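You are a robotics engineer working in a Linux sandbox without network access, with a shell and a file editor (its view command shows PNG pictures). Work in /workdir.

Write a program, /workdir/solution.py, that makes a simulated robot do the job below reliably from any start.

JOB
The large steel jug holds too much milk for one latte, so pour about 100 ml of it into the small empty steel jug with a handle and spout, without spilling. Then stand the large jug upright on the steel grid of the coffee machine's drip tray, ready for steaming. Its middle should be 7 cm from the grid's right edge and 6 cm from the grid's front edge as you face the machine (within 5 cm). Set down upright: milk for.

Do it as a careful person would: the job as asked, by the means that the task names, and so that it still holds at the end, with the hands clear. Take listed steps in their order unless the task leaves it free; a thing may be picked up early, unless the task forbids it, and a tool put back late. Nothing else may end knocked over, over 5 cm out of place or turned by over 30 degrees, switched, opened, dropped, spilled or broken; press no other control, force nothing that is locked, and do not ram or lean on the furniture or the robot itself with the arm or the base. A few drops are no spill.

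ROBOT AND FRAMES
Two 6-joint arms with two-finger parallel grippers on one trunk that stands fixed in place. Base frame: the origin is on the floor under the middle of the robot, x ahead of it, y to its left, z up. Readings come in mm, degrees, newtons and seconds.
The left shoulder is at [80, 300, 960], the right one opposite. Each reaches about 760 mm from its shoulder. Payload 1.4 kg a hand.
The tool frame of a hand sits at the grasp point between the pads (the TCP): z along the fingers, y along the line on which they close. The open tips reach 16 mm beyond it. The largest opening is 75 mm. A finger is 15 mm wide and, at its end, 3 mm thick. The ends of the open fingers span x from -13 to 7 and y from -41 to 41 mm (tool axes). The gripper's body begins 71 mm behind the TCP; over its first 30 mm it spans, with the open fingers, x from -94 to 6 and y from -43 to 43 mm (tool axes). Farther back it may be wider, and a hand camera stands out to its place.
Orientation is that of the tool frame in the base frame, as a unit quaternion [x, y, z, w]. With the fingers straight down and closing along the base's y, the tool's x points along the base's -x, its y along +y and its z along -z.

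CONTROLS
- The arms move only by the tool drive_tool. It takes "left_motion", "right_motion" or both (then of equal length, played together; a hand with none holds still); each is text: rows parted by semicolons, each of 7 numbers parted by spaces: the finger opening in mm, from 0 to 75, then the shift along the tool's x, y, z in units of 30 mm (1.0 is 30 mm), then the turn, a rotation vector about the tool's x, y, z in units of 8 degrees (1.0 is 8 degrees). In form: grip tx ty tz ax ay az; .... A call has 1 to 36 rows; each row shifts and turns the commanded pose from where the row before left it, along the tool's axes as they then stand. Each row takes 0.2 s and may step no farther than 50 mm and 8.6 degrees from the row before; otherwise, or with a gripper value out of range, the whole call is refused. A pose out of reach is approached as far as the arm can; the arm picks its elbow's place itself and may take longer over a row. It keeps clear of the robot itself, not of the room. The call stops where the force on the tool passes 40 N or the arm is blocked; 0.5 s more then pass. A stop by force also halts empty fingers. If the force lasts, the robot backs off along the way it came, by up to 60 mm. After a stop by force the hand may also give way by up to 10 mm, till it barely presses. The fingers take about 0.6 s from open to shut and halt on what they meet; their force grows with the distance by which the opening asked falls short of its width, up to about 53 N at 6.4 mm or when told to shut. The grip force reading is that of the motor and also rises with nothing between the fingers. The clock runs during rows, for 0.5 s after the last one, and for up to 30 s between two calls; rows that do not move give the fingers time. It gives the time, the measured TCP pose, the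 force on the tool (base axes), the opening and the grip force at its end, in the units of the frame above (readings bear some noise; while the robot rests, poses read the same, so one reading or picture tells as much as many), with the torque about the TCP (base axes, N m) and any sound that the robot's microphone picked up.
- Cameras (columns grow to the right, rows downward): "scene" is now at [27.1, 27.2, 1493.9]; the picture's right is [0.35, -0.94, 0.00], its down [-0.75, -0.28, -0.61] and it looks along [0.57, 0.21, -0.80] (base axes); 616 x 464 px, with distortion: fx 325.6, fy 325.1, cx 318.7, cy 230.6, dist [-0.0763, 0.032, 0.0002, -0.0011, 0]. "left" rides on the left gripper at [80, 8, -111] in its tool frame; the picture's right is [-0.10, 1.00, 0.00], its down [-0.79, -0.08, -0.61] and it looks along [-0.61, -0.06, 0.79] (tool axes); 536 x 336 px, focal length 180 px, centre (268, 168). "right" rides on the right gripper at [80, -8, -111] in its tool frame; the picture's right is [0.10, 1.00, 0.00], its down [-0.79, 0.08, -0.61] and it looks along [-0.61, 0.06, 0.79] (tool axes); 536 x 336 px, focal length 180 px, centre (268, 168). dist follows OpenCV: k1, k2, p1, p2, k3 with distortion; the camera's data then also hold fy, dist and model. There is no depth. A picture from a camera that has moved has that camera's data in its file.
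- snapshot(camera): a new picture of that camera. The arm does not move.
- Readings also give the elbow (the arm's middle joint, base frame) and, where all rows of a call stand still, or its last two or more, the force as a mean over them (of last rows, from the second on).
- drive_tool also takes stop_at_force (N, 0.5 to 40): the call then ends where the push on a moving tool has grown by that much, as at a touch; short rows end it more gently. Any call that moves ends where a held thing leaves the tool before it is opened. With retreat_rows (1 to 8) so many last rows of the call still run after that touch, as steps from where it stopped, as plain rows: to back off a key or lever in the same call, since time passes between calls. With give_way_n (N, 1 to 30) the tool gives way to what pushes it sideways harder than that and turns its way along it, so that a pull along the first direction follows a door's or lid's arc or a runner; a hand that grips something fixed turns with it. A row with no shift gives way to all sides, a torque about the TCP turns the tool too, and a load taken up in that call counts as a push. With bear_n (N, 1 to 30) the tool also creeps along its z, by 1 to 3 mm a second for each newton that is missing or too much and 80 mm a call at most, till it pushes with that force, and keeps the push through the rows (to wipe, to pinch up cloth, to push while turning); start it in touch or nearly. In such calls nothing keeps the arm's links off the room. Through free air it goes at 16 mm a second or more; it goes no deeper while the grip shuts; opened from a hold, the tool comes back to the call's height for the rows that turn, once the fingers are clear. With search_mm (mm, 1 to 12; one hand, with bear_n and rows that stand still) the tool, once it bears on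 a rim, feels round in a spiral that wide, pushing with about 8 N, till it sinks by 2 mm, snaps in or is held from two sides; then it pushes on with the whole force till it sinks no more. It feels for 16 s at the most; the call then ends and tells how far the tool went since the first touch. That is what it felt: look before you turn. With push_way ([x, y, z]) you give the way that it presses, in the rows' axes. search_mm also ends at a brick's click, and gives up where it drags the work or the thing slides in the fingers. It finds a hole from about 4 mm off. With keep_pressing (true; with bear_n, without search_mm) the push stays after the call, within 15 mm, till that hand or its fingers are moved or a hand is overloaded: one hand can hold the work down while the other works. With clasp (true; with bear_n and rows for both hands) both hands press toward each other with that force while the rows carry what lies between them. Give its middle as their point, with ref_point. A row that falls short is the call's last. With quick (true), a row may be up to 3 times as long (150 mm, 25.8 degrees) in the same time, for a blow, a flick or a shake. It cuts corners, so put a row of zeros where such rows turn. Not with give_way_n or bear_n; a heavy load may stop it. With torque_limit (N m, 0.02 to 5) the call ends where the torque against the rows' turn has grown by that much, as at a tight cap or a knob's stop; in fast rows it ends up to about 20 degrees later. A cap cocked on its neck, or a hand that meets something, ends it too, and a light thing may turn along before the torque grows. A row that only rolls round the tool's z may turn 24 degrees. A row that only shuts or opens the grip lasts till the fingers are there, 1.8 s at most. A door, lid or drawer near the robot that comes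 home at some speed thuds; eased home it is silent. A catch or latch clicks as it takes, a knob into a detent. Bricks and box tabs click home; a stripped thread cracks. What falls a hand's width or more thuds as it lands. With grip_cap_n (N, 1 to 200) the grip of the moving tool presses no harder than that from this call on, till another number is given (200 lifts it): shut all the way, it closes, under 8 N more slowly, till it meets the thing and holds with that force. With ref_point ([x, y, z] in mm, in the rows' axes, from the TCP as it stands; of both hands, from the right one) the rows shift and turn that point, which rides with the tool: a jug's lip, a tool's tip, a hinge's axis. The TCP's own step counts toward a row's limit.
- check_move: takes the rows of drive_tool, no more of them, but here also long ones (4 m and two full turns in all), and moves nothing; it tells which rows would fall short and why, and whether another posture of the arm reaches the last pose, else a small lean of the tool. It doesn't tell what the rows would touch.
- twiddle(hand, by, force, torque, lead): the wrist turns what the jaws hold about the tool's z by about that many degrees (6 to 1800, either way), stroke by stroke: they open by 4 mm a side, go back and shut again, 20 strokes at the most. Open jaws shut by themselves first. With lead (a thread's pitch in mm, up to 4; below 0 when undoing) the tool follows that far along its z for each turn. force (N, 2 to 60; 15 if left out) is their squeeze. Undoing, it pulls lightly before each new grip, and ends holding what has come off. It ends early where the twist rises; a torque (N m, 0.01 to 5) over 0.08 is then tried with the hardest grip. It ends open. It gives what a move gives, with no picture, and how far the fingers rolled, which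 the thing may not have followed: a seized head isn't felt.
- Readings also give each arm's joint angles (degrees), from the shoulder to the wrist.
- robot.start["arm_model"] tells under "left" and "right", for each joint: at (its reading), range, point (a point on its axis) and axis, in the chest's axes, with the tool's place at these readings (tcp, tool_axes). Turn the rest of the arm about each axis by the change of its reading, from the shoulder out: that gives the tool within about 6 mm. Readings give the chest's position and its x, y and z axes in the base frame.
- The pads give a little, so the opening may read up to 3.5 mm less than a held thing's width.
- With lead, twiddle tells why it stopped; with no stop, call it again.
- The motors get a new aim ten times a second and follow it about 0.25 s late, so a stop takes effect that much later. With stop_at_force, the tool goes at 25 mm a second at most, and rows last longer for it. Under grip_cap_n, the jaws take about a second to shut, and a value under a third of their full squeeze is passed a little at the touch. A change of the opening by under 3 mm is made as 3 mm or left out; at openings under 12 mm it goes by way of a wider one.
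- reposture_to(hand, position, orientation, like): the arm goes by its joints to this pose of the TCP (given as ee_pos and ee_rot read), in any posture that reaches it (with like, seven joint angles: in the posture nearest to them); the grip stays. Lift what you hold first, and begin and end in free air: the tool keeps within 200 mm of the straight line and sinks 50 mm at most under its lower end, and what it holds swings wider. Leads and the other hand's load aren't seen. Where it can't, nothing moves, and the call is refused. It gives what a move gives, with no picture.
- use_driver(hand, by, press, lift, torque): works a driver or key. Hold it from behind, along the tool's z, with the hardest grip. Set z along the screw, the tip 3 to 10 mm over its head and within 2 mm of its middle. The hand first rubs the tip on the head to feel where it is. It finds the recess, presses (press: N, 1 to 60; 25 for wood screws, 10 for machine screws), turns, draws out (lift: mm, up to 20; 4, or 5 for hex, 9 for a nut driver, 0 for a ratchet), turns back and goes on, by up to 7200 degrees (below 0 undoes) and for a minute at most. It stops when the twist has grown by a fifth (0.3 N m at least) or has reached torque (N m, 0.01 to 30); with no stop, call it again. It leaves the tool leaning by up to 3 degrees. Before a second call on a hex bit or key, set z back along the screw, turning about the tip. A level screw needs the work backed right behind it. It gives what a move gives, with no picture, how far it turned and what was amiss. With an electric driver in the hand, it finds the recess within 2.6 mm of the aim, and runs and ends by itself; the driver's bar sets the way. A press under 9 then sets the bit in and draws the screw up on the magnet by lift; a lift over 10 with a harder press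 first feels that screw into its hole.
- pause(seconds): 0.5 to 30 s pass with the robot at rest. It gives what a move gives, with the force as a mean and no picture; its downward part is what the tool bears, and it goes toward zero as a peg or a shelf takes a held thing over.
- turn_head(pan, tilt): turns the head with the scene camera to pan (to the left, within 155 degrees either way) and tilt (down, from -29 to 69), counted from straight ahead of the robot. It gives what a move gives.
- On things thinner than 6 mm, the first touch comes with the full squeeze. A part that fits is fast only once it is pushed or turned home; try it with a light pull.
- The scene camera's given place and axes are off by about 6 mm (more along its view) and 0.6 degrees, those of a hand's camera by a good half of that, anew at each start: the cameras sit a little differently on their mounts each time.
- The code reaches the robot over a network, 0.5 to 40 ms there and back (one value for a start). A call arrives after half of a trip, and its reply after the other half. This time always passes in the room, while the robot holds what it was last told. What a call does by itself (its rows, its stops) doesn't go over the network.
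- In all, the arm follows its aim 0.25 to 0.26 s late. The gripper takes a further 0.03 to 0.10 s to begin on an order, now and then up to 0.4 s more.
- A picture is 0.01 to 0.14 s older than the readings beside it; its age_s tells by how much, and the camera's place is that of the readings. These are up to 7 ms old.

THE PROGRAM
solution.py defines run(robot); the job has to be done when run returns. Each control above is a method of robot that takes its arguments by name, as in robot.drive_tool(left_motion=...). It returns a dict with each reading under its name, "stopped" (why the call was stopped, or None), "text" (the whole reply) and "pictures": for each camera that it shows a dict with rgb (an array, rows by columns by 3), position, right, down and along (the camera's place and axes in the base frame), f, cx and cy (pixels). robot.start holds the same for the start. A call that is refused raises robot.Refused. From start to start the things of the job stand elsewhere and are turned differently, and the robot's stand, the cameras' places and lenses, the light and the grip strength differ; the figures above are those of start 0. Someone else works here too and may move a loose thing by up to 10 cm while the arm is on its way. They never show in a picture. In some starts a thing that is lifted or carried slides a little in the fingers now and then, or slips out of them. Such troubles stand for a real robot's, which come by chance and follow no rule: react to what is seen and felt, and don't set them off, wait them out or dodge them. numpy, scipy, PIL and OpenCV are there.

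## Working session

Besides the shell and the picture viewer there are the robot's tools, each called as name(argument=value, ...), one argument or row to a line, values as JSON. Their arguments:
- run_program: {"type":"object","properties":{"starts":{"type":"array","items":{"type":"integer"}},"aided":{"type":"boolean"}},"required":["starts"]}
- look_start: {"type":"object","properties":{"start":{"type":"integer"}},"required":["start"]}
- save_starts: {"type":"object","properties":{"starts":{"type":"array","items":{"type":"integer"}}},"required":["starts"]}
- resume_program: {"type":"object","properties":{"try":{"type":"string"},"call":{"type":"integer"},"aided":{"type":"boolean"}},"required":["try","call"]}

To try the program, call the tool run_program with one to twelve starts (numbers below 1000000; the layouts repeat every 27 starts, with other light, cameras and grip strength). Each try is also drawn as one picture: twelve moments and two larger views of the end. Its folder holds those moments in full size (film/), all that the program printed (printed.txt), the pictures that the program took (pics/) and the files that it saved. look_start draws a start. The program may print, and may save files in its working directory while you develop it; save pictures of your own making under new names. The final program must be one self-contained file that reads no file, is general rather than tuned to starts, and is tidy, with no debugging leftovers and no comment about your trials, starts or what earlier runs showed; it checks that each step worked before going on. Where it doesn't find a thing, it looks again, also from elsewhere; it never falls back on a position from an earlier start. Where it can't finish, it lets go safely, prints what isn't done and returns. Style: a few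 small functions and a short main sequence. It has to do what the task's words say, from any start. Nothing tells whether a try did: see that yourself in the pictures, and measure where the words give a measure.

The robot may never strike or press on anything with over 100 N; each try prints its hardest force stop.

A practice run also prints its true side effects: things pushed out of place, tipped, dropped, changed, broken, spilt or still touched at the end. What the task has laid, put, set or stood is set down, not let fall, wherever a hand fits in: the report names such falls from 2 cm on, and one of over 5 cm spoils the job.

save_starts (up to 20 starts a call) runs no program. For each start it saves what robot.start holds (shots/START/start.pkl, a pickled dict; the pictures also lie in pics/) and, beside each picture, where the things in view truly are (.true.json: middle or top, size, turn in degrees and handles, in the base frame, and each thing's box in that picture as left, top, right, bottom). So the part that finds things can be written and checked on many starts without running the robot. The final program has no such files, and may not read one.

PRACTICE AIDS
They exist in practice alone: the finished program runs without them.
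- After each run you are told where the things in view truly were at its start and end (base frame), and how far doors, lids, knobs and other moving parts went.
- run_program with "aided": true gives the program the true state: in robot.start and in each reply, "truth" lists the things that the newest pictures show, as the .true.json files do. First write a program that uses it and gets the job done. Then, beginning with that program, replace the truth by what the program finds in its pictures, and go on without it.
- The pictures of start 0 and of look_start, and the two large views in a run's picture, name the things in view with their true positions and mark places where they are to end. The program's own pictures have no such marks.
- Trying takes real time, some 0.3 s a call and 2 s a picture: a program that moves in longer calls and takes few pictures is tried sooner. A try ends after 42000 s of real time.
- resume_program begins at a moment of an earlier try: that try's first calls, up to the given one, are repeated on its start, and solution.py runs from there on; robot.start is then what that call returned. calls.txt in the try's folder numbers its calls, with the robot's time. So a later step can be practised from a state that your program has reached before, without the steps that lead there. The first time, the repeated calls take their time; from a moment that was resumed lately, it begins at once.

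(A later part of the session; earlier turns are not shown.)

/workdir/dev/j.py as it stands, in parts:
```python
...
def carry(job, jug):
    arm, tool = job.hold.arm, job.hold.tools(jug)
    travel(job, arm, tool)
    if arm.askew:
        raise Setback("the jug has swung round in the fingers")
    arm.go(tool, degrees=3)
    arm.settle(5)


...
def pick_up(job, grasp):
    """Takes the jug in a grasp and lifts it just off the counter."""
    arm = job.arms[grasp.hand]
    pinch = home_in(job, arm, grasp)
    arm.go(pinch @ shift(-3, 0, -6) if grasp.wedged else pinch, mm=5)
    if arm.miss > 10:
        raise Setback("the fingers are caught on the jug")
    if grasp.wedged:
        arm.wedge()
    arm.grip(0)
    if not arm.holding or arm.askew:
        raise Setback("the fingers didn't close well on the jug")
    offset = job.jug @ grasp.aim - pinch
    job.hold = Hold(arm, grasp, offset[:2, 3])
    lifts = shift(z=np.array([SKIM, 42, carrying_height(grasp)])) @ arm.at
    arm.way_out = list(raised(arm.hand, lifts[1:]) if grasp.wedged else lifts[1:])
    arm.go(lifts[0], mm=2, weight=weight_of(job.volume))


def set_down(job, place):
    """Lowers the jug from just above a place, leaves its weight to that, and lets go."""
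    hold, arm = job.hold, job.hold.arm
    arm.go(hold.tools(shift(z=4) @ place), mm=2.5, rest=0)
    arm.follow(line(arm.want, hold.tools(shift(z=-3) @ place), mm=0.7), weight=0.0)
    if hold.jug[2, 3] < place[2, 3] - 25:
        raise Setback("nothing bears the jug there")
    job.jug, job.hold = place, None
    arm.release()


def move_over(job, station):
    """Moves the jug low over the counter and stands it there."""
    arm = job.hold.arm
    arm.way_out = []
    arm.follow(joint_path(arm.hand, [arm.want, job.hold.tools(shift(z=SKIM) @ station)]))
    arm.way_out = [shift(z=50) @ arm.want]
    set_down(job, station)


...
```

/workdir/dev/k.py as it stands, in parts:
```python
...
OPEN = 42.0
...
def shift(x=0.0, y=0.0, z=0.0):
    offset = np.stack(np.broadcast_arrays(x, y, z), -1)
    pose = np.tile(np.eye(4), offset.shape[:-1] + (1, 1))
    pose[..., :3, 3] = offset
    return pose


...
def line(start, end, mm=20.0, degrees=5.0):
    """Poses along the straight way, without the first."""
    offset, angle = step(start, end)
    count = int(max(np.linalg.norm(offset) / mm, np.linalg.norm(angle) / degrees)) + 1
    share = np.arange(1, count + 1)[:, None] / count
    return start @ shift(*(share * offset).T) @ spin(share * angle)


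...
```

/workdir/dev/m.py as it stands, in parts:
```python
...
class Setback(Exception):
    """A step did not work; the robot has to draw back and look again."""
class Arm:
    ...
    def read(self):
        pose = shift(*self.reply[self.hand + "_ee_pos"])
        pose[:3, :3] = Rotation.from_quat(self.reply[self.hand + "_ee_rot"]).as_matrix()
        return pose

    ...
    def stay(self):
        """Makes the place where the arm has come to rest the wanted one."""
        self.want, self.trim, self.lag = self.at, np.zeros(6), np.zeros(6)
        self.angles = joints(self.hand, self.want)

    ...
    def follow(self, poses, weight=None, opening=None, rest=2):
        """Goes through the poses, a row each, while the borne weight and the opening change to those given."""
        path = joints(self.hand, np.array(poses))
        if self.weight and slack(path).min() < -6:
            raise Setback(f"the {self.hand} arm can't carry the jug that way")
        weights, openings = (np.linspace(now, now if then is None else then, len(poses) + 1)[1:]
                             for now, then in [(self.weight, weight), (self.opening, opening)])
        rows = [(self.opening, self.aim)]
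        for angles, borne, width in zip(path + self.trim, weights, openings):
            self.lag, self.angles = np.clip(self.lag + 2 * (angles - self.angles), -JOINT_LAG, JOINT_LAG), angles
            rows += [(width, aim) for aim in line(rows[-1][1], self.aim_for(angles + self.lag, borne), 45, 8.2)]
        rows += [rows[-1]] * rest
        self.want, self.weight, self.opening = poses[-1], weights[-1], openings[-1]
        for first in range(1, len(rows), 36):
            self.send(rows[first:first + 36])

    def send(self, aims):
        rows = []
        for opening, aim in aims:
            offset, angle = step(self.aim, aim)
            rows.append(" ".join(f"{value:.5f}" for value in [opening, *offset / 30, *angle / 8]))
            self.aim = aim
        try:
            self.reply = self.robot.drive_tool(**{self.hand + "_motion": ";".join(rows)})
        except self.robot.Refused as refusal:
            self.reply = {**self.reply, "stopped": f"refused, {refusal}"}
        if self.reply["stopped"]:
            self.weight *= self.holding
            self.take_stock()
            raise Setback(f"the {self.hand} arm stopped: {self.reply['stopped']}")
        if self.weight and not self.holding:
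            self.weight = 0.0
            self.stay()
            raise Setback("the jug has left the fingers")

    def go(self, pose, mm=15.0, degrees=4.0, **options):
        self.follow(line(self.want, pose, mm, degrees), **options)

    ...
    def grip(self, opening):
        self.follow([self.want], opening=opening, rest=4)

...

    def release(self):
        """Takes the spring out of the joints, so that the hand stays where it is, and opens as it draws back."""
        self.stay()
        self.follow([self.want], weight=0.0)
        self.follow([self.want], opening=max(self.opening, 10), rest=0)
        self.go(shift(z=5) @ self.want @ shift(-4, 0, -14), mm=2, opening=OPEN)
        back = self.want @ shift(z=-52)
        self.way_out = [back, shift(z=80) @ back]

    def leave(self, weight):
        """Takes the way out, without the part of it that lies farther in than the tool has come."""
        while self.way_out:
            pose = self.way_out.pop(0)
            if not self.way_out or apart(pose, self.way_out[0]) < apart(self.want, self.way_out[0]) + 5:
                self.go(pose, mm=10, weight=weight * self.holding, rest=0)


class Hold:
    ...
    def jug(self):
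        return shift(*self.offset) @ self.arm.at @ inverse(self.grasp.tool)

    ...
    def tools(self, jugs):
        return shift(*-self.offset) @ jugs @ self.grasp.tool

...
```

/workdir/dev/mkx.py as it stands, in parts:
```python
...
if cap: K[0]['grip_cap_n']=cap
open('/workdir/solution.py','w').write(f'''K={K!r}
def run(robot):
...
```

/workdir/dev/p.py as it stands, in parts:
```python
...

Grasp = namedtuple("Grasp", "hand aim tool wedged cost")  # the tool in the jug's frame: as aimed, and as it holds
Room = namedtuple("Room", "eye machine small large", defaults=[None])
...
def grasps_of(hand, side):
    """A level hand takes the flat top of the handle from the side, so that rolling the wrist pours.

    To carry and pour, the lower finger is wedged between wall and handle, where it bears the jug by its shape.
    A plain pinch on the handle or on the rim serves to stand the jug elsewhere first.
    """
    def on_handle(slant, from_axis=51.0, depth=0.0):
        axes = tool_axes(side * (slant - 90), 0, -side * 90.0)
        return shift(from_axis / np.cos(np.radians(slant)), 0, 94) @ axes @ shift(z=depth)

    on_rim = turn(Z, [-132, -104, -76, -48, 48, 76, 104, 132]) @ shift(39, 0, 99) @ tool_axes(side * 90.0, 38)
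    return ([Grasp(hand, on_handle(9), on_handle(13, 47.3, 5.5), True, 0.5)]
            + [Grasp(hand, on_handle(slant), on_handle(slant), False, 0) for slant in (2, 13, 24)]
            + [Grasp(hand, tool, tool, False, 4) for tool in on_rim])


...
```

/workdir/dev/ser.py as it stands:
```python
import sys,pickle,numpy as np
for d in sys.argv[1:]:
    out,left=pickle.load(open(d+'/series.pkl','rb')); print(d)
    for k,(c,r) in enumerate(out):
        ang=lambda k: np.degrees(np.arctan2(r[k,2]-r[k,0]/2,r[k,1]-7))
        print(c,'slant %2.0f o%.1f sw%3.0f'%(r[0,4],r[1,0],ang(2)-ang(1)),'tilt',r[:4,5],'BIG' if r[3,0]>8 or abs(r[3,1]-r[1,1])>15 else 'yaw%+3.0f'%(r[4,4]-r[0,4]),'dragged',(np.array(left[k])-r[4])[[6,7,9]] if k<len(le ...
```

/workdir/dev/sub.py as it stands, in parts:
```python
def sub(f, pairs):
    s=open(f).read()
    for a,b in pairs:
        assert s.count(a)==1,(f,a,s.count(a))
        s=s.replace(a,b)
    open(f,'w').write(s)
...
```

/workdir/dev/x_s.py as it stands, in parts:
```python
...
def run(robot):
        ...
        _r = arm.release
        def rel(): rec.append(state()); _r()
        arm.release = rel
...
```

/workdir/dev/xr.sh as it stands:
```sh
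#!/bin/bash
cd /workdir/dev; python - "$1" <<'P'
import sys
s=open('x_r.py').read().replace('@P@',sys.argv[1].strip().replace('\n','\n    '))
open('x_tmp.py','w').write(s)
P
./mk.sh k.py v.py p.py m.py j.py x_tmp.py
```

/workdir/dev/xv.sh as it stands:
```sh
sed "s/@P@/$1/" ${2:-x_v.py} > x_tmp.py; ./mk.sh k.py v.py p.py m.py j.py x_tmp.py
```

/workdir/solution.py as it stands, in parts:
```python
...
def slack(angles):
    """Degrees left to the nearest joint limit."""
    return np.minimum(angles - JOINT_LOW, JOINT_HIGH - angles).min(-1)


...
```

```bash
cd /workdir/dev; ./xr.sh '
note("jam"); arm.grip(14)
note("press")
for w in (1, 2, 3, 4, 5): arm.go(arm.want @ shift(z=-1.5), mm=0.8, weight=-w, rest=0)
arm.weight = 0.0
' ; python - <<'E'
s=open('/workdir/solution.py').read()
s=s.replace("if self.weight and not self.holding:","if self.weight > 0 and not self.holding:")
open('/workdir/solution.py','w').write(s)
s=open('/workdir/dev/m.py').read()
s=s.replace("if self.weight and not self.holding:","if self.weight > 0 and not self.holding:").replace("if self.weight and slack(path)","if self.weight > 0 and slack(path)")
open('/workdir/dev/m.py','w').write(s)
E
```

```text
(no output)
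```

resume_program(
  try="080_start117",
  call=87,
  aided=true,
)

```text
start 117: the program ran to its end; ended at 218 s after 7 calls; force stops 0; side effects: milk jug is still touched; picture: runs/085_start117/film.png
truly, at the start (base frame, mm): milk jug middle [525.0, -37.0, 955.0], turned -20.0 degrees; small milk jug middle [560.0, 351.0, 945.0], turned -125.0 degrees; brewing spot top [792.0, 122.0, 961.0], turned -90.0 degrees; top coffee cabinet drawer middle [555.0, 100.0, 771.0], slid to 0.0 (shut 0.0, open 475.0)
truly, at the end (base frame, mm): milk jug middle [781.0, 147.0, 1017.0], turned 101.0 degrees; brewing spot top [792.0, 122.0, 961.0], turned -90.0 degrees; dosing cup middle [807.0, 251.0, 1001.0], turned -90.0 degrees; drip grid middle [791.0, 181.0, 959.0], turned -90.0 degrees; grind button middle [746.0, 224.0, 1168.0], slid to -0.0 (shut 0.0, open 2.0); dose dial middle [743.0, 181.0, 1176.0], turned to 60.0 degrees (shut 0.0, open 60.0); espresso machine middle [871.0, 181.0, 1080.0], turned -90.0 degrees; drip tray middle [774.0, 181.0, 935.0], turned -90.0 degrees; program button middle [749.0, 136.0, 1180.0], slid to -0.0 (shut 0.0, open 2.0); power button middle [752.0, 224.0, 1192.0], slid to -0.0 (shut 0.0, open 2.0); tumbler middle [735.0, 410.0, 946.0], turned -90.0 degrees; top coffee cabinet drawer middle [555.0, 100.0, 771.0], slid to 0.0 (shut 0.0, open 475.0)
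truly, parts that move: top coffee cabinet drawer slides from 0 (shut) to 475 (open) mm: 0 at the start, 0 to 0 on the way, 0 at the end; grind button slides from 0 (shut) to 2 (open) mm: -0 at the start, -0 to -0 on the way, -0 at the end; dose dial turns from 0 (shut) to 60 (open) degrees: 60 at the start, 60 to 60 on the way, 60 at the end; program button slides from 0 (shut) to 2 (open) mm: -0 at the start, -0 to -0 on the way, -0 at the end; power button slides from 0 (shut) to 2 (open) mm: -0 at the start, -0 to -0 on the way, -0 at the end; steam wand turns from 0 (shut) to 45 (open) degrees: -0 at the start, -0 to -0 on the way, -0 at the end; one-cup button slides from 0 (shut) to 2 (open) mm: -0 at the start, -0 to -0 on the way, -0 at the end; two-cup button slides from 0 (shut) to 2 (open) mm: -0 at the start, -0 to -0 on the way, -0 at the end
```

```bash
cd /workdir/runs; cat $(ls -d 0* | tail -1)/out.txt
```

```text
208.6 read [ 776.   184.2 1068.2] az 23 pi -0.1 ro -1.5 aim [ 776.  184. 1068.] F [ 0. -2.  2.] 2.8 58.1 [781, 146, 1017, 100, 1] [ 38.4  50.2 -10.2]
# jam
211.2 read [ 775.8  183.8 1071.9] az 23 pi 0.5 ro -1.0 aim [ 776.  184. 1068.] F [3. 0. 1.] 13.7 0.0 [781, 146, 1017, 100, 0] [ 37.8  54.2 -10.5]
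# press
212.1 read [ 774.8  184.7 1071.4] az 23 pi 1.0 ro -0.5 aim [ 773.  182. 1058.] F [ 3. -1.  3.] 13.7 0.1 [781, 146, 1017, 100, 1] [ 38.5  53.9 -10.4]
213.1 read [ 774.2  184.5 1060.9] az 23 pi -0.4 ro -1.6 aim [ 772.  181. 1043.] F [ 0. -1.  3.] 14.0 0.9 [781, 146, 1016, 100, 0] [39.3 43.9 -8.6]
214.0 read [ 773.2  181.8 1060.8] az 23 pi -0.1 ro -1.2 aim [ 770.  180. 1029.] F [11. -3.  2.] 14.0 1.5 [781, 146, 1016, 100, 0] [36.9 44.1 -6.7]
215.0 read [ 773.3  183.4 1059.9] az 23 pi 0.0 ro -1.1 aim [ 768.  180. 1014.] F [ 8. -2.  3.] 14.0 2.2 [781, 146, 1017, 100, 0] [38.2 42.2 -7.7]
215.9 read [ 771.9  182.1 1058.6] az 23 pi 0.1 ro -1.0 aim [ 766.  179. 1000.] F [ 2. -0.  4.] 14.3 2.9 [781, 147, 1017, 101, 0] [36.6 40.9 -5.4]
```

```bash
cd /workdir/dev; cat sub.py; python - <<'E'
s=open('m.py').read()
a=s.index('    def release(self):'); b=s.index('    def leave(self')
s=s[:a]+'''    def release(self, press=0.0):
        """Takes the spring out of the joints, so that the hand stays where it is, and opens as it draws back.

        Pressing down on the standing jug (N) first works a finger loose that is wedged in the handle.
        """
        self.stay()
        self.follow([self.want], weight=0.0)
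        self.follow([self.want], opening=max(self.opening, 12), rest=0)
        if press:
            self.go(self.want @ shift(z=-7), mm=1.1, weight=-press, rest=1)
            self.follow([self.want] * 3, weight=0.0, rest=0)
        self.go(shift(z=5) @ self.want @ shift(-4, 0, -14), mm=2, opening=OPEN)
        back = self.want @ shift(z=-48)
        self.way_out = [back, shift(z=80) @ back]

'''+s[b:]
open('m.py','w').write(s)
s=open('j.py').read()
a=s.index('def set_down(job, place):'); b=s.index('def move_over(')
s=s[:a]+'''def let_go_of_handle(arm):
    """Draws the fingers out and shuts them to feel that they are empty; a jug that has come along is slid back."""
    stood, way_out = arm.at @ shift(z=-12), arm.way_out
    for press in (5.0, 8.0, 10.0):
        arm.release(press)
        arm.go(arm.want @ shift(z=-35), mm=7, rest=0)
        arm.grip(0)
        if not arm.holding:
            arm.follow([arm.want], opening=OPEN, rest=0)
            return
        arm.way_out = way_out
        arm.go(stood, mm=4)
    raise Setback("the jug sticks on the finger")


def set_down(job, place):
    """Lowers the jug from just above a place, leaves its weight to that, and lets go."""
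    hold, arm = job.hold, job.hold.arm
    arm.go(hold.tools(shift(z=4) @ place), mm=2.5, rest=0)
    arm.follow(line(arm.want, hold.tools(shift(z=-3) @ place), mm=0.7), weight=0.0)
    if hold.jug[2, 3] < place[2, 3] - 25:
        raise Setback("nothing bears the jug there")
    if hold.grasp.part == "handle":
        let_go_of_handle(arm)
    else:
        arm.release()
    job.jug, job.hold = place, None


'''+s[b:]
open('j.py','w').write(s)
s=open('p.py').read()
s=s.replace('''Grasp = namedtuple("Grasp", "hand aim tool wedged cost")  # the tool in the jug's frame: as aimed, and as it holds''','''Grasp = namedtuple("Grasp", "hand part aim tool wedged cost")  # the tool in the jug's frame: as aimed, and as it holds''')
s=s.replace('Grasp(hand, on_handle(','Grasp(hand, "handle", on_handle(').replace('Grasp(hand, tool, tool','Grasp(hand, "rim", tool, tool')
open('p.py','w').write(s)
E
awk 'length>120' k.py v.py p.py m.py j.py
./xr.sh '
arm.centre = apply(inverse(GRASPS[0].tool), [(3, 0, 40)])[0]
let_go_of_handle(arm); arm.go(arm.way_out[0])
'
```

```text
def sub(f, pairs):
    s=open(f).read()
    for a,b in pairs:
        assert s.count(a)==1,(f,a,s.count(a))
        s=s.replace(a,b)
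    open(f,'w').write(s)
def between(f,a,b):
    s=open(f).read(); i=s.index(a); return s[i:s.index(b,i)]
```

resume_program(
  try="080_start117",
  call=87,
  aided=true,
)

```text
start 117: the program ran to its end; ended at 226 s after 10 calls; force stops 0; side effects: none; picture: runs/086_start117/film.png
truly, at the start (base frame, mm): milk jug middle [525.0, -37.0, 955.0], turned -20.0 degrees; small milk jug middle [560.0, 351.0, 945.0], turned -125.0 degrees; brewing spot top [792.0, 122.0, 961.0], turned -90.0 degrees; top coffee cabinet drawer middle [555.0, 100.0, 771.0], slid to 0.0 (shut 0.0, open 475.0)
truly, at the end (base frame, mm): milk jug middle [779.0, 147.0, 1016.0], turned 100.0 degrees; brewing spot top [792.0, 122.0, 961.0], turned -90.0 degrees; drip grid middle [791.0, 181.0, 959.0], turned -90.0 degrees; drip tray middle [774.0, 181.0, 935.0], turned -90.0 degrees; dose dial middle [744.0, 181.0, 1176.0], turned to 60.0 degrees (shut 0.0, open 60.0); grind button middle [746.0, 224.0, 1168.0], slid to -0.0 (shut 0.0, open 2.0); program button middle [749.0, 136.0, 1180.0], slid to -0.0 (shut 0.0, open 2.0); dosing cup middle [808.0, 251.0, 1001.0], turned -90.0 degrees; power button middle [753.0, 224.0, 1192.0], slid to -0.0 (shut 0.0, open 2.0); espresso machine middle [871.0, 181.0, 1080.0], turned -90.0 degrees; tumbler middle [735.0, 410.0, 946.0], turned -90.0 degrees; top coffee cabinet drawer middle [555.0, 100.0, 771.0], slid to 0.0 (shut 0.0, open 475.0)
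truly, parts that move: top coffee cabinet drawer slides from 0 (shut) to 475 (open) mm: 0 at the start, 0 to 0 on the way, 0 at the end; grind button slides from 0 (shut) to 2 (open) mm: -0 at the start, -0 to -0 on the way, -0 at the end; dose dial turns from 0 (shut) to 60 (open) degrees: 60 at the start, 60 to 60 on the way, 60 at the end; program button slides from 0 (shut) to 2 (open) mm: -0 at the start, -0 to -0 on the way, -0 at the end; power button slides from 0 (shut) to 2 (open) mm: -0 at the start, -0 to -0 on the way, -0 at the end; steam wand turns from 0 (shut) to 45 (open) degrees: -0 at the start, -0 to -0 on the way, -0 at the end; one-cup button slides from 0 (shut) to 2 (open) mm: -0 at the start, -0 to -0 on the way, -0 at the end; two-cup button slides from 0 (shut) to 2 (open) mm: -0 at the start, -0 to -0 on the way, -0 at the end
```

```bash
cd /workdir/runs; cat $(ls -d 0* | tail -1)/out.txt; cd ../dev; ./xr.sh '
arm.centre = apply(inverse(GRASPS[0].tool), [(3, 0, 40)])[0]
def bad(press):
    del arm.release
    arm.follow(line(arm.want, shift(z=16) @ arm.want, mm=2), opening=OPEN); arm.go(arm.want @ shift(z=-21), mm=3); arm.way_out = [arm.want]
arm.release = bad
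let_go_of_handle(arm); arm.go(arm.way_out[0])
'
```

```text
208.6 read [ 776.   184.2 1068.2] az 23 pi -0.1 ro -1.5 aim [ 776.  184. 1068.] F [ 0. -2.  2.] 2.8 58.1 [781, 146, 1017, 100, 1] [ 38.4  50.2 -10.2]
209.7 read [ 776.   184.2 1068.2] az 23 pi -0.1 ro -1.5 aim [ 776.  184. 1068.] F [ 2. -2.  1.] 2.8 58.3 [781, 146, 1017, 100, 1] [ 38.4  50.2 -10.2]
211.5 read [ 775.8  183.7 1070.8] az 23 pi 0.4 ro -1.2 aim [ 776.  184. 1068.] F [ 0. -0.  0.] 11.8 0.0 [781, 146, 1017, 100, 0] [ 37.9  52.9 -10.3]
213.7 read [ 771.7  183.2 1062.1] az 23 pi 0.1 ro -1.5 aim [765. 180. 996.] F [ 7. -1.  3.] 11.8 0.1 [779, 147, 1016, 100, 0] [37.4 45.1 -7.5]
214.8 read [ 771.   185.  1063.8] az 23 pi 0.5 ro -0.9 aim [ 768.  179. 1072.] F [13. -4. -1.] 11.8 0.4 [779, 147, 1016, 100, 0] [38.8 47.1 -8. ]
217.4 read [ 757.4  181.6 1059.6] az 23 pi -0.7 ro -1.6 aim [ 753.  177. 1077.] F [ 6. -1. -1.] 41.7 0.1 [779, 147, 1016, 100, 0] [41.5 42.4  6.6]
218.9 read [ 725.5  168.9 1060.2] az 23 pi -0.5 ro -1.5 aim [ 721.  164. 1077.] F [ 6. -1. -1.] 41.7 0.1 [779, 147, 1016, 100, 0] [42.4 42.7 40.8]
220.7 read [ 725.1  168.4 1061.4] az 23 pi -0.5 ro -1.4 aim [ 721.  164. 1077.] F [ 6. -2. -1.] 0.0 40.2 [779, 147, 1016, 100, 0] [42.1 44.  41.4]
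222.5 read [ 725.3  169.6 1060.2] az 23 pi -0.6 ro -1.6 aim [ 721.  164. 1077.] F [-0.  0.  0.] 42.3 0.1 [779, 147, 1016, 100, 0] [43.3 42.6 40.8]
223.6 read [ 713.4  163.6 1058.4] az 23 pi -0.8 ro -1.7 aim [ 708.  159. 1077.] F [ 5. -2. -1.] 42.3 0.1 [779, 147, 1016, 100, 0] [42.3 40.4 54.4]
```

resume_program(
  try="080_start117",
  call=87,
  aided=true,
)

```text
start 117: the program ran to its end; ended at 223 s after 7 calls; force stops 0; side effects: none; picture: runs/087_start117/film.png
truly, at the start (base frame, mm): milk jug middle [525.0, -37.0, 955.0], turned -20.0 degrees; small milk jug middle [560.0, 351.0, 945.0], turned -125.0 degrees; brewing spot top [792.0, 122.0, 961.0], turned -90.0 degrees; top coffee cabinet drawer middle [555.0, 100.0, 771.0], slid to 0.0 (shut 0.0, open 475.0)
truly, at the end (base frame, mm): milk jug middle [773.0, 147.0, 1016.0], turned 100.0 degrees; brewing spot top [793.0, 122.0, 961.0], turned -90.0 degrees; dose dial middle [744.0, 181.0, 1176.0], turned to 60.0 degrees (shut 0.0, open 60.0); grind button middle [746.0, 224.0, 1168.0], slid to -0.0 (shut 0.0, open 2.0); program button middle [749.0, 136.0, 1180.0], slid to -0.0 (shut 0.0, open 2.0); dosing cup middle [808.0, 251.0, 1001.0], turned -90.0 degrees; drip grid middle [791.0, 181.0, 959.0], turned -90.0 degrees; power button middle [753.0, 224.0, 1192.0], slid to -0.0 (shut 0.0, open 2.0); espresso machine middle [871.0, 181.0, 1080.0], turned -90.0 degrees; drip tray middle [774.0, 181.0, 935.0], turned -90.0 degrees; tumbler middle [735.0, 410.0, 946.0], turned -90.0 degrees; top coffee cabinet drawer middle [555.0, 100.0, 771.0], slid to 0.0 (shut 0.0, open 475.0)
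truly, parts that move: top coffee cabinet drawer slides from 0 (shut) to 475 (open) mm: 0 at the start, 0 to 0 on the way, 0 at the end; grind button slides from 0 (shut) to 2 (open) mm: -0 at the start, -0 to -0 on the way, -0 at the end; dose dial turns from 0 (shut) to 60 (open) degrees: 60 at the start, 60 to 60 on the way, 60 at the end; program button slides from 0 (shut) to 2 (open) mm: -0 at the start, -0 to -0 on the way, -0 at the end; power button slides from 0 (shut) to 2 (open) mm: -0 at the start, -0 to -0 on the way, -0 at the end; steam wand turns from 0 (shut) to 45 (open) degrees: -0 at the start, -0 to -0 on the way, -0 at the end; one-cup button slides from 0 (shut) to 2 (open) mm: -0 at the start, -0 to -0 on the way, -0 at the end; two-cup button slides from 0 (shut) to 2 (open) mm: -0 at the start, -0 to -0 on the way, -0 at the end
```

```bash
cd /workdir/runs; cat $(ls -d 0* | tail -1)/out.txt
```

```text
208.6 read [ 776.   184.2 1068.2] az 23 pi -0.1 ro -1.5 aim [ 776.  184. 1068.] F [ 0. -2.  2.] 2.8 58.1 [781, 146, 1017, 100, 1] [ 38.4  50.2 -10.2]
211.3 read [ 776.8  184.1 1086.3] az 23 pi 0.8 ro -0.4 aim [ 775.  184. 1093.] F [-2.  1. -1.] 42.0 0.0 [782, 145, 1017, 99, 1] [ 38.5  68.9 -11.4]
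213.9 read [ 759.8  180.  1072.2] az 24 pi -0.1 ro -1.2 aim [ 754.  174. 1088.] F [ 8. -2. -1.] 42.3 0.1 [772, 147, 1016, 100, 0] [36.3 55.5 -1.9]
215.5 read [ 726.5  165.7 1072.7] az 23 pi -0.5 ro -1.3 aim [ 722.  160. 1088.] F [ 8. -3.  1.] 42.3 0.1 [772, 147, 1016, 101, 0] [36.5 55.6 34.8]
217.4 read [ 725.7  165.4 1071.7] az 23 pi -0.6 ro -1.4 aim [ 722.  160. 1088.] F [ 6. -1. -1.] 0.0 44.6 [772, 147, 1016, 101, 0] [36.5 54.5 35.9]
219.2 read [ 726.1  166.4 1070.4] az 23 pi -0.7 ro -1.5 aim [ 722.  160. 1088.] F [-1.  0. -1.] 42.3 0.0 [772, 147, 1016, 101, 0] [37.3 53.  35.2]
220.8 read [ 757.2  181.3 1081.7] az 23 pi 0.3 ro -0.8 aim [ 759.  178. 1080.] F [-7.  2.  0.] 42.3 0.0 [773, 147, 1016, 100, 0] [38.7 65.2  0.4]
```

```bash
cd /workdir/dev; ./xr.sh '
arm.centre = apply(inverse(GRASPS[0].tool), [(3, 0, 40)])[0]
def bad(press):
    del arm.release
    arm.follow(line(arm.want, shift(z=40) @ arm.want, mm=5), opening=OPEN); arm.go(arm.want @ shift(z=-21), mm=3); arm.way_out = [arm.want @ shift(z=-48)]
arm.release = bad
let_go_of_handle(arm); arm.go(arm.way_out[0])
'
```

```text
(no output)
```

resume_program(
  try="080_start117",
  call=87,
  aided=true,
)

```text
start 117: the program ran to its end; ended at 238 s after 15 calls; force stops 0; side effects: none; picture: runs/088_start117/film.png
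truly, at the start (base frame, mm): milk jug middle [525.0, -37.0, 955.0], turned -20.0 degrees; small milk jug middle [560.0, 351.0, 945.0], turned -125.0 degrees; brewing spot top [792.0, 122.0, 961.0], turned -90.0 degrees; top coffee cabinet drawer middle [555.0, 100.0, 771.0], slid to 0.0 (shut 0.0, open 475.0)
truly, at the end (base frame, mm): milk jug middle [778.0, 146.0, 1016.0], turned 107.0 degrees; brewing spot top [792.0, 122.0, 961.0], turned -90.0 degrees; drip grid middle [791.0, 181.0, 959.0], turned -90.0 degrees; drip tray middle [774.0, 181.0, 935.0], turned -90.0 degrees; dose dial middle [744.0, 181.0, 1176.0], turned to 60.0 degrees (shut 0.0, open 60.0); grind button middle [746.0, 224.0, 1168.0], slid to -0.0 (shut 0.0, open 2.0); program button middle [749.0, 136.0, 1180.0], slid to -0.0 (shut 0.0, open 2.0); dosing cup middle [807.0, 251.0, 1001.0], turned -90.0 degrees; power button middle [753.0, 224.0, 1192.0], slid to -0.0 (shut 0.0, open 2.0); espresso machine middle [871.0, 181.0, 1080.0], turned -90.0 degrees; tumbler middle [735.0, 410.0, 946.0], turned -90.0 degrees; top coffee cabinet drawer middle [555.0, 100.0, 771.0], slid to 0.0 (shut 0.0, open 475.0)
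truly, parts that move: top coffee cabinet drawer slides from 0 (shut) to 475 (open) mm: 0 at the start, 0 to 0 on the way, 0 at the end; grind button slides from 0 (shut) to 2 (open) mm: -0 at the start, -0 to -0 on the way, -0 at the end; dose dial turns from 0 (shut) to 60 (open) degrees: 60 at the start, 60 to 60 on the way, 60 at the end; program button slides from 0 (shut) to 2 (open) mm: -0 at the start, -0 to -0 on the way, -0 at the end; power button slides from 0 (shut) to 2 (open) mm: -0 at the start, -0 to -0 on the way, -0 at the end; steam wand turns from 0 (shut) to 45 (open) degrees: -0 at the start, -0 to -0 on the way, -0 at the end; one-cup button slides from 0 (shut) to 2 (open) mm: -0 at the start, -0 to -0 on the way, -0 at the end; two-cup button slides from 0 (shut) to 2 (open) mm: -0 at the start, -0 to -0 on the way, -0 at the end
```

```bash
cd /workdir/runs; cat $(ls -d 0* | tail -1)/out.txt; ls -d 07*; grep -h "^CASES" 07[4-7]*/solution.py; cd ../dev; sed -i 's/def rel(): rec.append(state()); _r()/def rel(*a): rec.append(state()); _r(*a)/' x_s.py; bash xv.sh "[(1,0,0),(1,0,6),(1,0,6),(1,0,0),(1,0,6),(1,0,6),(1,0,0),(1,0,6)]" x_s.py
```

```text
208.6 read [ 776.   184.2 1068.2] az 23 pi -0.1 ro -1.5 aim [ 776.  184. 1068.] F [ 0. -2.  2.] 2.8 58.1 [781, 146, 1017, 100, 1] [ 38.4  50.2 -10.2]
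211.3 read [ 777.9  184.1 1088.9] az 23 pi -1.5 ro -2.0 aim [ 775.  185. 1117.] F [-2.  1. -3.] 42.3 0.8 [780, 145, 1018, 99, 2] [ 39.3  69.9 -11.5]
213.9 read [ 760.5  181.6 1088. ] az 24 pi -1.1 ro -2.0 aim [ 754.  174. 1112.] F [ 8. -2. -1.] 42.0 0.7 [765, 147, 1017, 100, 1] [35.9 70.  -8.4]
215.5 read [ 727.6  168.8 1087.4] az 24 pi -1.4 ro -2.3 aim [ 722.  160. 1112.] F [10. -3.  0.] 42.3 1.0 [742, 138, 1017, 109, 0] [36.8 69.   2.4]
217.2 read [ 726.1  167.1 1074.6] az 24 pi -3.1 ro -4.7 aim [ 722.  160. 1112.] F [ 4. -0. -0.] 2.8 57.7 [737, 137, 1021, 108, 6] [36.2 50.8  0.7]
221.2 read [ 765.5  180.4 1067. ] az 23 pi 0.3 ro -1.1 aim [ 767.  182. 1066.] F [-8.  1. -1.] 2.8 57.5 [779, 144, 1017, 107, 0] [39.7 49.3 -1.9]
222.3 read [ 765.8  180.7 1067.2] az 23 pi 0.4 ro -0.7 aim [ 765.  180. 1067.] F [-3.  1.  1.] 2.8 58.0 [779, 144, 1017, 107, 0] [39.6 49.7 -2.2]
223.3 read [ 765.8  180.6 1067.1] az 23 pi 0.4 ro -0.9 aim [ 766.  180. 1067.] F [-4. -1.  0.] 11.8 0.0 [779, 145, 1016, 106, 0] [38.7 50.5 -1.9]
225.4 read [ 762.7  179.2 1056.2] az 23 pi 0.2 ro -1.7 aim [748. 178. 952.] F [ 7. -2.  7.] 12.6 4.0 [777, 146, 1017, 106, 2] [37.3 38.1  0.1]
226.6 read [ 761.6  180.6 1063.1] az 23 pi 1.1 ro -0.5 aim [ 757.  175. 1071.] F [-1.  0. -1.] 11.8 0.0 [778, 146, 1016, 107, 0] [38.7 46.8  0.7]
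229.1 read [ 748.   178.8 1058.4] az 23 pi 0.0 ro -0.9 aim [ 742.  174. 1076.] F [ 7. -1.  0.] 41.7 0.0 [778, 146, 1016, 107, 0] [42.6 41.8 14.7]
230.9 read [ 715.8  165.2 1059.5] az 23 pi -0.0 ro -0.8 aim [ 710.  161. 1075.] F [ 7. -2. -1.] 41.7 0.0 [778, 146, 1016, 107, 0] [42.6 42.9 49.8]
232.8 read [ 715.   165.4 1059.1] az 23 pi 0.0 ro -0.9 aim [ 710.  161. 1075.] F [ 5. -1. -1.] 0.0 44.3 [778, 146, 1016, 107, 0] [43.1 42.4 50.4]
234.2 read [ 715.4  165.9 1058.2] az 23 pi -0.1 ro -1.1 aim [ 710.  161. 1075.] F [-0.  1. -1.] 42.0 0.1 [778, 146, 1016, 107, 0] [43.6 41.3 49.9]
235.4 read [ 703.6  161.  1058.3] az 23 pi -0.1 ro -1.1 aim [ 698.  156. 1075.] F [ 6. -1. -1.] 42.0 0.0 [778, 146, 1016, 107, 0] [43.5 41.3 62.8]
070_start22
070_start6
071_start22
071_start49
072_start22
072_start49
073_start22
073_start49
073_start76
074_start22
074_start49
074_start76
075_start22
075_start49
075_start76
076_start22
076_start49
076_start76
077_start22
077_start49
077_start76
078_start108
078_start109
078_start110
078_start111
078_start116
078_start121
079_start112
079_start113
079_start114
079_start115
079_start119
079_start148
CASES = [(s, 0, dz, 0, 15) for s in (6, 8, 10, 12, 14, 17) for dz in (12, 22)]
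CASES = [(s, 0, dz, 0, 15) for s in (6, 8, 10, 12, 14, 17) for dz in (12, 22)]
CASES = [(s, 0, dz, 0, 15) for s in (6, 8, 10, 12, 14, 17) for dz in (12, 22)]
CASES = [(s, 14, -14, 0, 15) for s in (7, 10, 13, 16) for k in range(3)]
CASES = [(s, 14, -14, 0, 15) for s in (7, 10, 13, 16) for k in range(3)]
CASES = [(s, 14, -14, 0, 15) for s in (7, 10, 13, 16) for k in range(3)]
CASES = [(s, 13, 0, p, g) for s in (9, 12) for p in (-9, 0, 12) for g in (15, 15.1)]
CASES = [(s, 13, 0, p, g) for s in (9, 12) for p in (-9, 0, 12) for g in (15, 15.1)]
CASES = [(s, 13, 0, p, g) for s in (9, 12) for p in (-9, 0, 12) for g in (15, 15.1)]
CASES = [(1,0,15),(0,0,15),(1,0,15),(1,0,22),(0,0,15),(1,0,15),(0,0,15),(1,0,15),(1,0,35),(0,-20,15)]
CASES = [(1,0,15),(0,0,15),(1,0,15),(1,0,22),(0,0,15),(1,0,15),(0,0,15),(1,0,15),(1,0,35),(0,-20,15)]
CASES = [(1,0,15),(0,0,15),(1,0,15),(1,0,22),(0,0,15),(1,0,15),(0,0,15),(1,0,15),(1,0,35),(0,-20,15)]
```

```bash
cd /workdir/dev; bash xv.sh "[(1,0,0),(1,0,15),(1,0,0),(1,0,15),(1,0,0),(1,0,15),(0,0,15),(1,0,0),(1,0,15),(1,0,0)]" x_s.py
```

```text
(no output)
```

run_program(
  starts=[22,49,76],
  aided=true,
)

```text
start 22: the program ran to its end; ended at 428 s after 259 calls; force stops 0; side effects: spilled 5 ml or g; something was spilt; picture: runs/089_start22/film.png
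truly, at the start (base frame, mm): milk jug middle [571.0, 6.0, 955.0], turned 68.0 degrees; small milk jug middle [483.0, 317.0, 945.0], turned 11.0 degrees; brewing spot top [792.0, 122.0, 961.0], turned -90.0 degrees; top coffee cabinet drawer middle [555.0, 100.0, 771.0], slid to 0.0 (shut 0.0, open 475.0)
truly, at the end (base frame, mm): milk jug middle [571.0, 5.0, 955.0], turned 53.0 degrees; brewing spot top [792.0, 122.0, 961.0], turned -90.0 degrees
truly, parts that move: top coffee cabinet drawer slides from 0 (shut) to 475 (open) mm: 0 at the start, 0 to 0 on the way, 0 at the end; steam wand turns from 0 (shut) to 45 (open) degrees: -0 at the start, -0 to -0 on the way, -0 at the end; two-cup button slides from 0 (shut) to 2 (open) mm: -0 at the start, -0 to -0 on the way, -0 at the end; one-cup button slides from 0 (shut) to 2 (open) mm: -0 at the start, -0 to -0 on the way, -0 at the end; program button slides from 0 (shut) to 2 (open) mm: -0 at the start, -0 to -0 on the way, -0 at the end; dose dial turns from 0 (shut) to 60 (open) degrees: 60 at the start, 60 to 60 on the way, 60 at the end; grind button slides from 0 (shut) to 2 (open) mm: -0 at the start, -0 to -0 on the way, -0 at the end; steam dial turns from 0 (shut) to 60 (open) degrees: 0 at the start, 0 to 0 on the way, 0 at the end
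10

start 49: the program ran to its end; ended at 285 s after 167 calls; force stops 0; side effects: spilled 4 ml or g; something was spilt; picture: runs/089_start49/film.png
truly, at the start (base frame, mm): milk jug middle [571.0, 6.0, 955.0], turned 68.0 degrees; small milk jug middle [483.0, 317.0, 945.0], turned 11.0 degrees; brewing spot top [792.0, 122.0, 961.0], turned -90.0 degrees; top coffee cabinet drawer middle [555.0, 100.0, 771.0], slid to 0.0 (shut 0.0, open 475.0)
truly, at the end (base frame, mm): milk jug middle [574.0, -11.0, 955.0], turned 49.0 degrees; brewing spot top [792.0, 122.0, 961.0], turned -90.0 degrees
truly, parts that move: top coffee cabinet drawer slides from 0 (shut) to 475 (open) mm: 0 at the start, 0 to 0 on the way, 0 at the end; steam wand turns from 0 (shut) to 45 (open) degrees: -0 at the start, -0 to -0 on the way, -0 at the end; two-cup button slides from 0 (shut) to 2 (open) mm: -0 at the start, -0 to -0 on the way, -0 at the end; one-cup button slides from 0 (shut) to 2 (open) mm: -0 at the start, -0 to -0 on the way, -0 at the end; program button slides from 0 (shut) to 2 (open) mm: -0 at the start, -0 to -0 on the way, -0 at the end; dose dial turns from 0 (shut) to 60 (open) degrees: 60 at the start, 60 to 60 on the way, 60 at the end; grind button slides from 0 (shut) to 2 (open) mm: -0 at the start, -0 to -0 on the way, -0 at the end; power button slides from 0 (shut) to 2 (open) mm: -0 at the start, -0 to -0 on the way, -0 at the end
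Setback("the fingers didn't close well on the jug")
6

start 76: the program ran to its end; ended at 419 s after 254 calls; force stops 0; side effects: none; picture: runs/089_start76/film.png
truly, at the start (base frame, mm): milk jug middle [571.0, 6.0, 955.0], turned 68.0 degrees; small milk jug middle [483.0, 317.0, 945.0], turned 11.0 degrees; brewing spot top [792.0, 122.0, 961.0], turned -90.0 degrees; top coffee cabinet drawer middle [555.0, 100.0, 771.0], slid to 0.0 (shut 0.0, open 475.0)
truly, at the end (base frame, mm): milk jug middle [585.0, 17.0, 955.0], turned 48.0 degrees; brewing spot top [792.0, 122.0, 961.0], turned -90.0 degrees
truly, parts that move: top coffee cabinet drawer slides from 0 (shut) to 475 (open) mm: 0 at the start, 0 to 0 on the way, 0 at the end; steam wand turns from 0 (shut) to 45 (open) degrees: -0 at the start, -0 to -0 on the way, -0 at the end; two-cup button slides from 0 (shut) to 2 (open) mm: -0 at the start, -0 to -0 on the way, -0 at the end; one-cup button slides from 0 (shut) to 2 (open) mm: -0 at the start, -0 to -0 on the way, -0 at the end; program button slides from 0 (shut) to 2 (open) mm: -0 at the start, -0 to -0 on the way, -0 at the end; dose dial turns from 0 (shut) to 60 (open) degrees: 60 at the start, 60 to 60 on the way, 60 at the end; grind button slides from 0 (shut) to 2 (open) mm: -0 at the start, -0 to -0 on the way, -0 at the end; power button slides from 0 (shut) to 2 (open) mm: -0 at the start, -0 to -0 on the way, -0 at the end
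10
```

```bash
cd /workdir/dev; python ser.py ../runs/089*
```

```text
../runs/089_start22
(1, 0, 0) slant 11 o2.8 sw -0 tilt [ 0. 11. 11. 11.] yaw +0 dragged [-1.  2.  3.]
(1, 0, 15) slant 10 o2.8 sw  1 tilt [ 0. 10. 11. 11.] yaw +1 dragged [-2.  1.  3.]
(1, 0, 0) slant 10 o2.8 sw  0 tilt [ 1. 10. 10. 10.] yaw +0 dragged [-2.  2.  3.]
(1, 0, 15) slant 10 o2.8 sw -0 tilt [ 2.  9. 10. 10.] yaw -0 dragged [-2.  2.  2.]
(1, 0, 0) slant 11 o2.8 sw -0 tilt [ 1. 10. 10. 10.] yaw -0 dragged [-1.  1.  3.]
(1, 0, 15) slant 10 o2.8 sw  2 tilt [ 2. 10. 11. 10.] yaw +1 dragged [0. 1. 3.]
(0, 0, 15) slant 11 o9.2 sw 20 tilt [ 1.  6. 29.  1.] yaw +9 dragged [-1.  1.  2.]
(1, 0, 0) slant 11 o2.8 sw -0 tilt [ 2. 10. 10. 10.] yaw +0 dragged [-1.  1.  2.]
(1, 0, 15) slant 10 o3.0 sw 22 tilt [ 1.  9. 27. 25.] BIG dragged [0. 0. 0.]
(1, 0, 0) slant 22 o2.8 sw  0 tilt [ 2. 11. 11. 11.] yaw -1 dragged 
../runs/089_start49
(1, 0, 0) slant 14 o2.7 sw -0 tilt [ 2. 10. 10. 10.] yaw +1 dragged [-1.  1.  3.]
(1, 0, 15) slant 15 o2.7 sw 27 tilt [ 1. 10. 35. 33.] BIG dragged [0. 0. 0.]
(1, 0, 0) slant 14 o2.7 sw  1 tilt [ 2. 10. 10. 10.] yaw +1 dragged [-1.  0.  2.]
(1, 0, 15) slant 12 o2.7 sw  0 tilt [ 1. 10. 11. 10.] yaw +1 dragged [-1.  1.  2.]
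(1, 0, 0) slant 14 o2.7 sw -1 tilt [ 2. 10. 10. 10.] yaw +0 dragged [-1.  1.  3.]
(1, 0, 15) slant 12 o2.7 sw  4 tilt [ 1. 10. 12. 10.] yaw +3 dragged [-1.  2.  5.]
../runs/089_start76
(1, 0, 0) slant 11 o2.8 sw -0 tilt [ 2. 10. 10. 10.] yaw -0 dragged [-1.  1.  1.]
(1, 0, 15) slant 11 o2.8 sw  0 tilt [1. 9. 9. 9.] yaw +0 dragged [0. 0. 1.]
(1, 0, 0) slant 11 o2.8 sw  0 tilt [2. 9. 9. 9.] yaw +0 dragged [-1.  1.  1.]
(1, 0, 15) slant 10 o2.8 sw  7 tilt [ 1.  9. 13.  9.] yaw +4 dragged [-1.  1.  2.]
(1, 0, 0) slant 11 o2.8 sw  0 tilt [1. 9. 9. 9.] yaw -1 dragged [-1.  0.  1.]
(1, 0, 15) slant 11 o2.8 sw -1 tilt [2. 9. 9. 9.] yaw -1 dragged [-1.  1.  1.]
(0, 0, 15) slant 10 o2.8 sw  3 tilt [1. 1. 4. 1.] yaw +0 dragged [0. 1. 1.]
(1, 0, 0) slant 10 o2.8 sw  0 tilt [1. 9. 9. 9.] yaw +1 dragged [0. 1. 1.]
(1, 0, 15) slant 12 o2.8 sw  1 tilt [ 3. 10.  9.  9.] yaw +0 dragged [0. 1. 2.]
(1, 0, 0) slant 13 o2.8 sw  0 tilt [2. 9. 9. 9.] yaw +0 dragged 
```

```bash
cd /workdir/dev; python - <<'E'
from sub import *
sub('j.py',[('''def let_go_of_handle(arm):
    """Draws the fingers out and shuts them to feel that they are empty; a jug that has come along is slid back."""
''','''def let_go(arm, grasp):
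    """Fingers drawn out of the handle shut to feel that they are empty; a jug that has come along is slid back."""
    if grasp.part == "rim":
        arm.release()
        return
'''),('''    if hold.grasp.part == "handle":
        let_go_of_handle(arm)
    else:
        arm.release()
''','''    let_go(arm, hold.grasp)
'''),('''    if not arm.holding or arm.askew:
        raise Setback("the fingers didn't''','''    if arm.askew:
        let_go(arm, grasp)
    if not arm.holding:
        raise Setback("the fingers didn't''')])
E
./mk.sh k.py v.py p.py m.py j.py; mkdir -p bak090; cp k.py v.py p.py m.py j.py bak090/; cd ..; awk 'length>120' solution.py; python -c "import solution; print('ok')"; md5sum solution.py
```

```text
ok
428f4b3332413f83dd0f10675c56e197  solution.py
```

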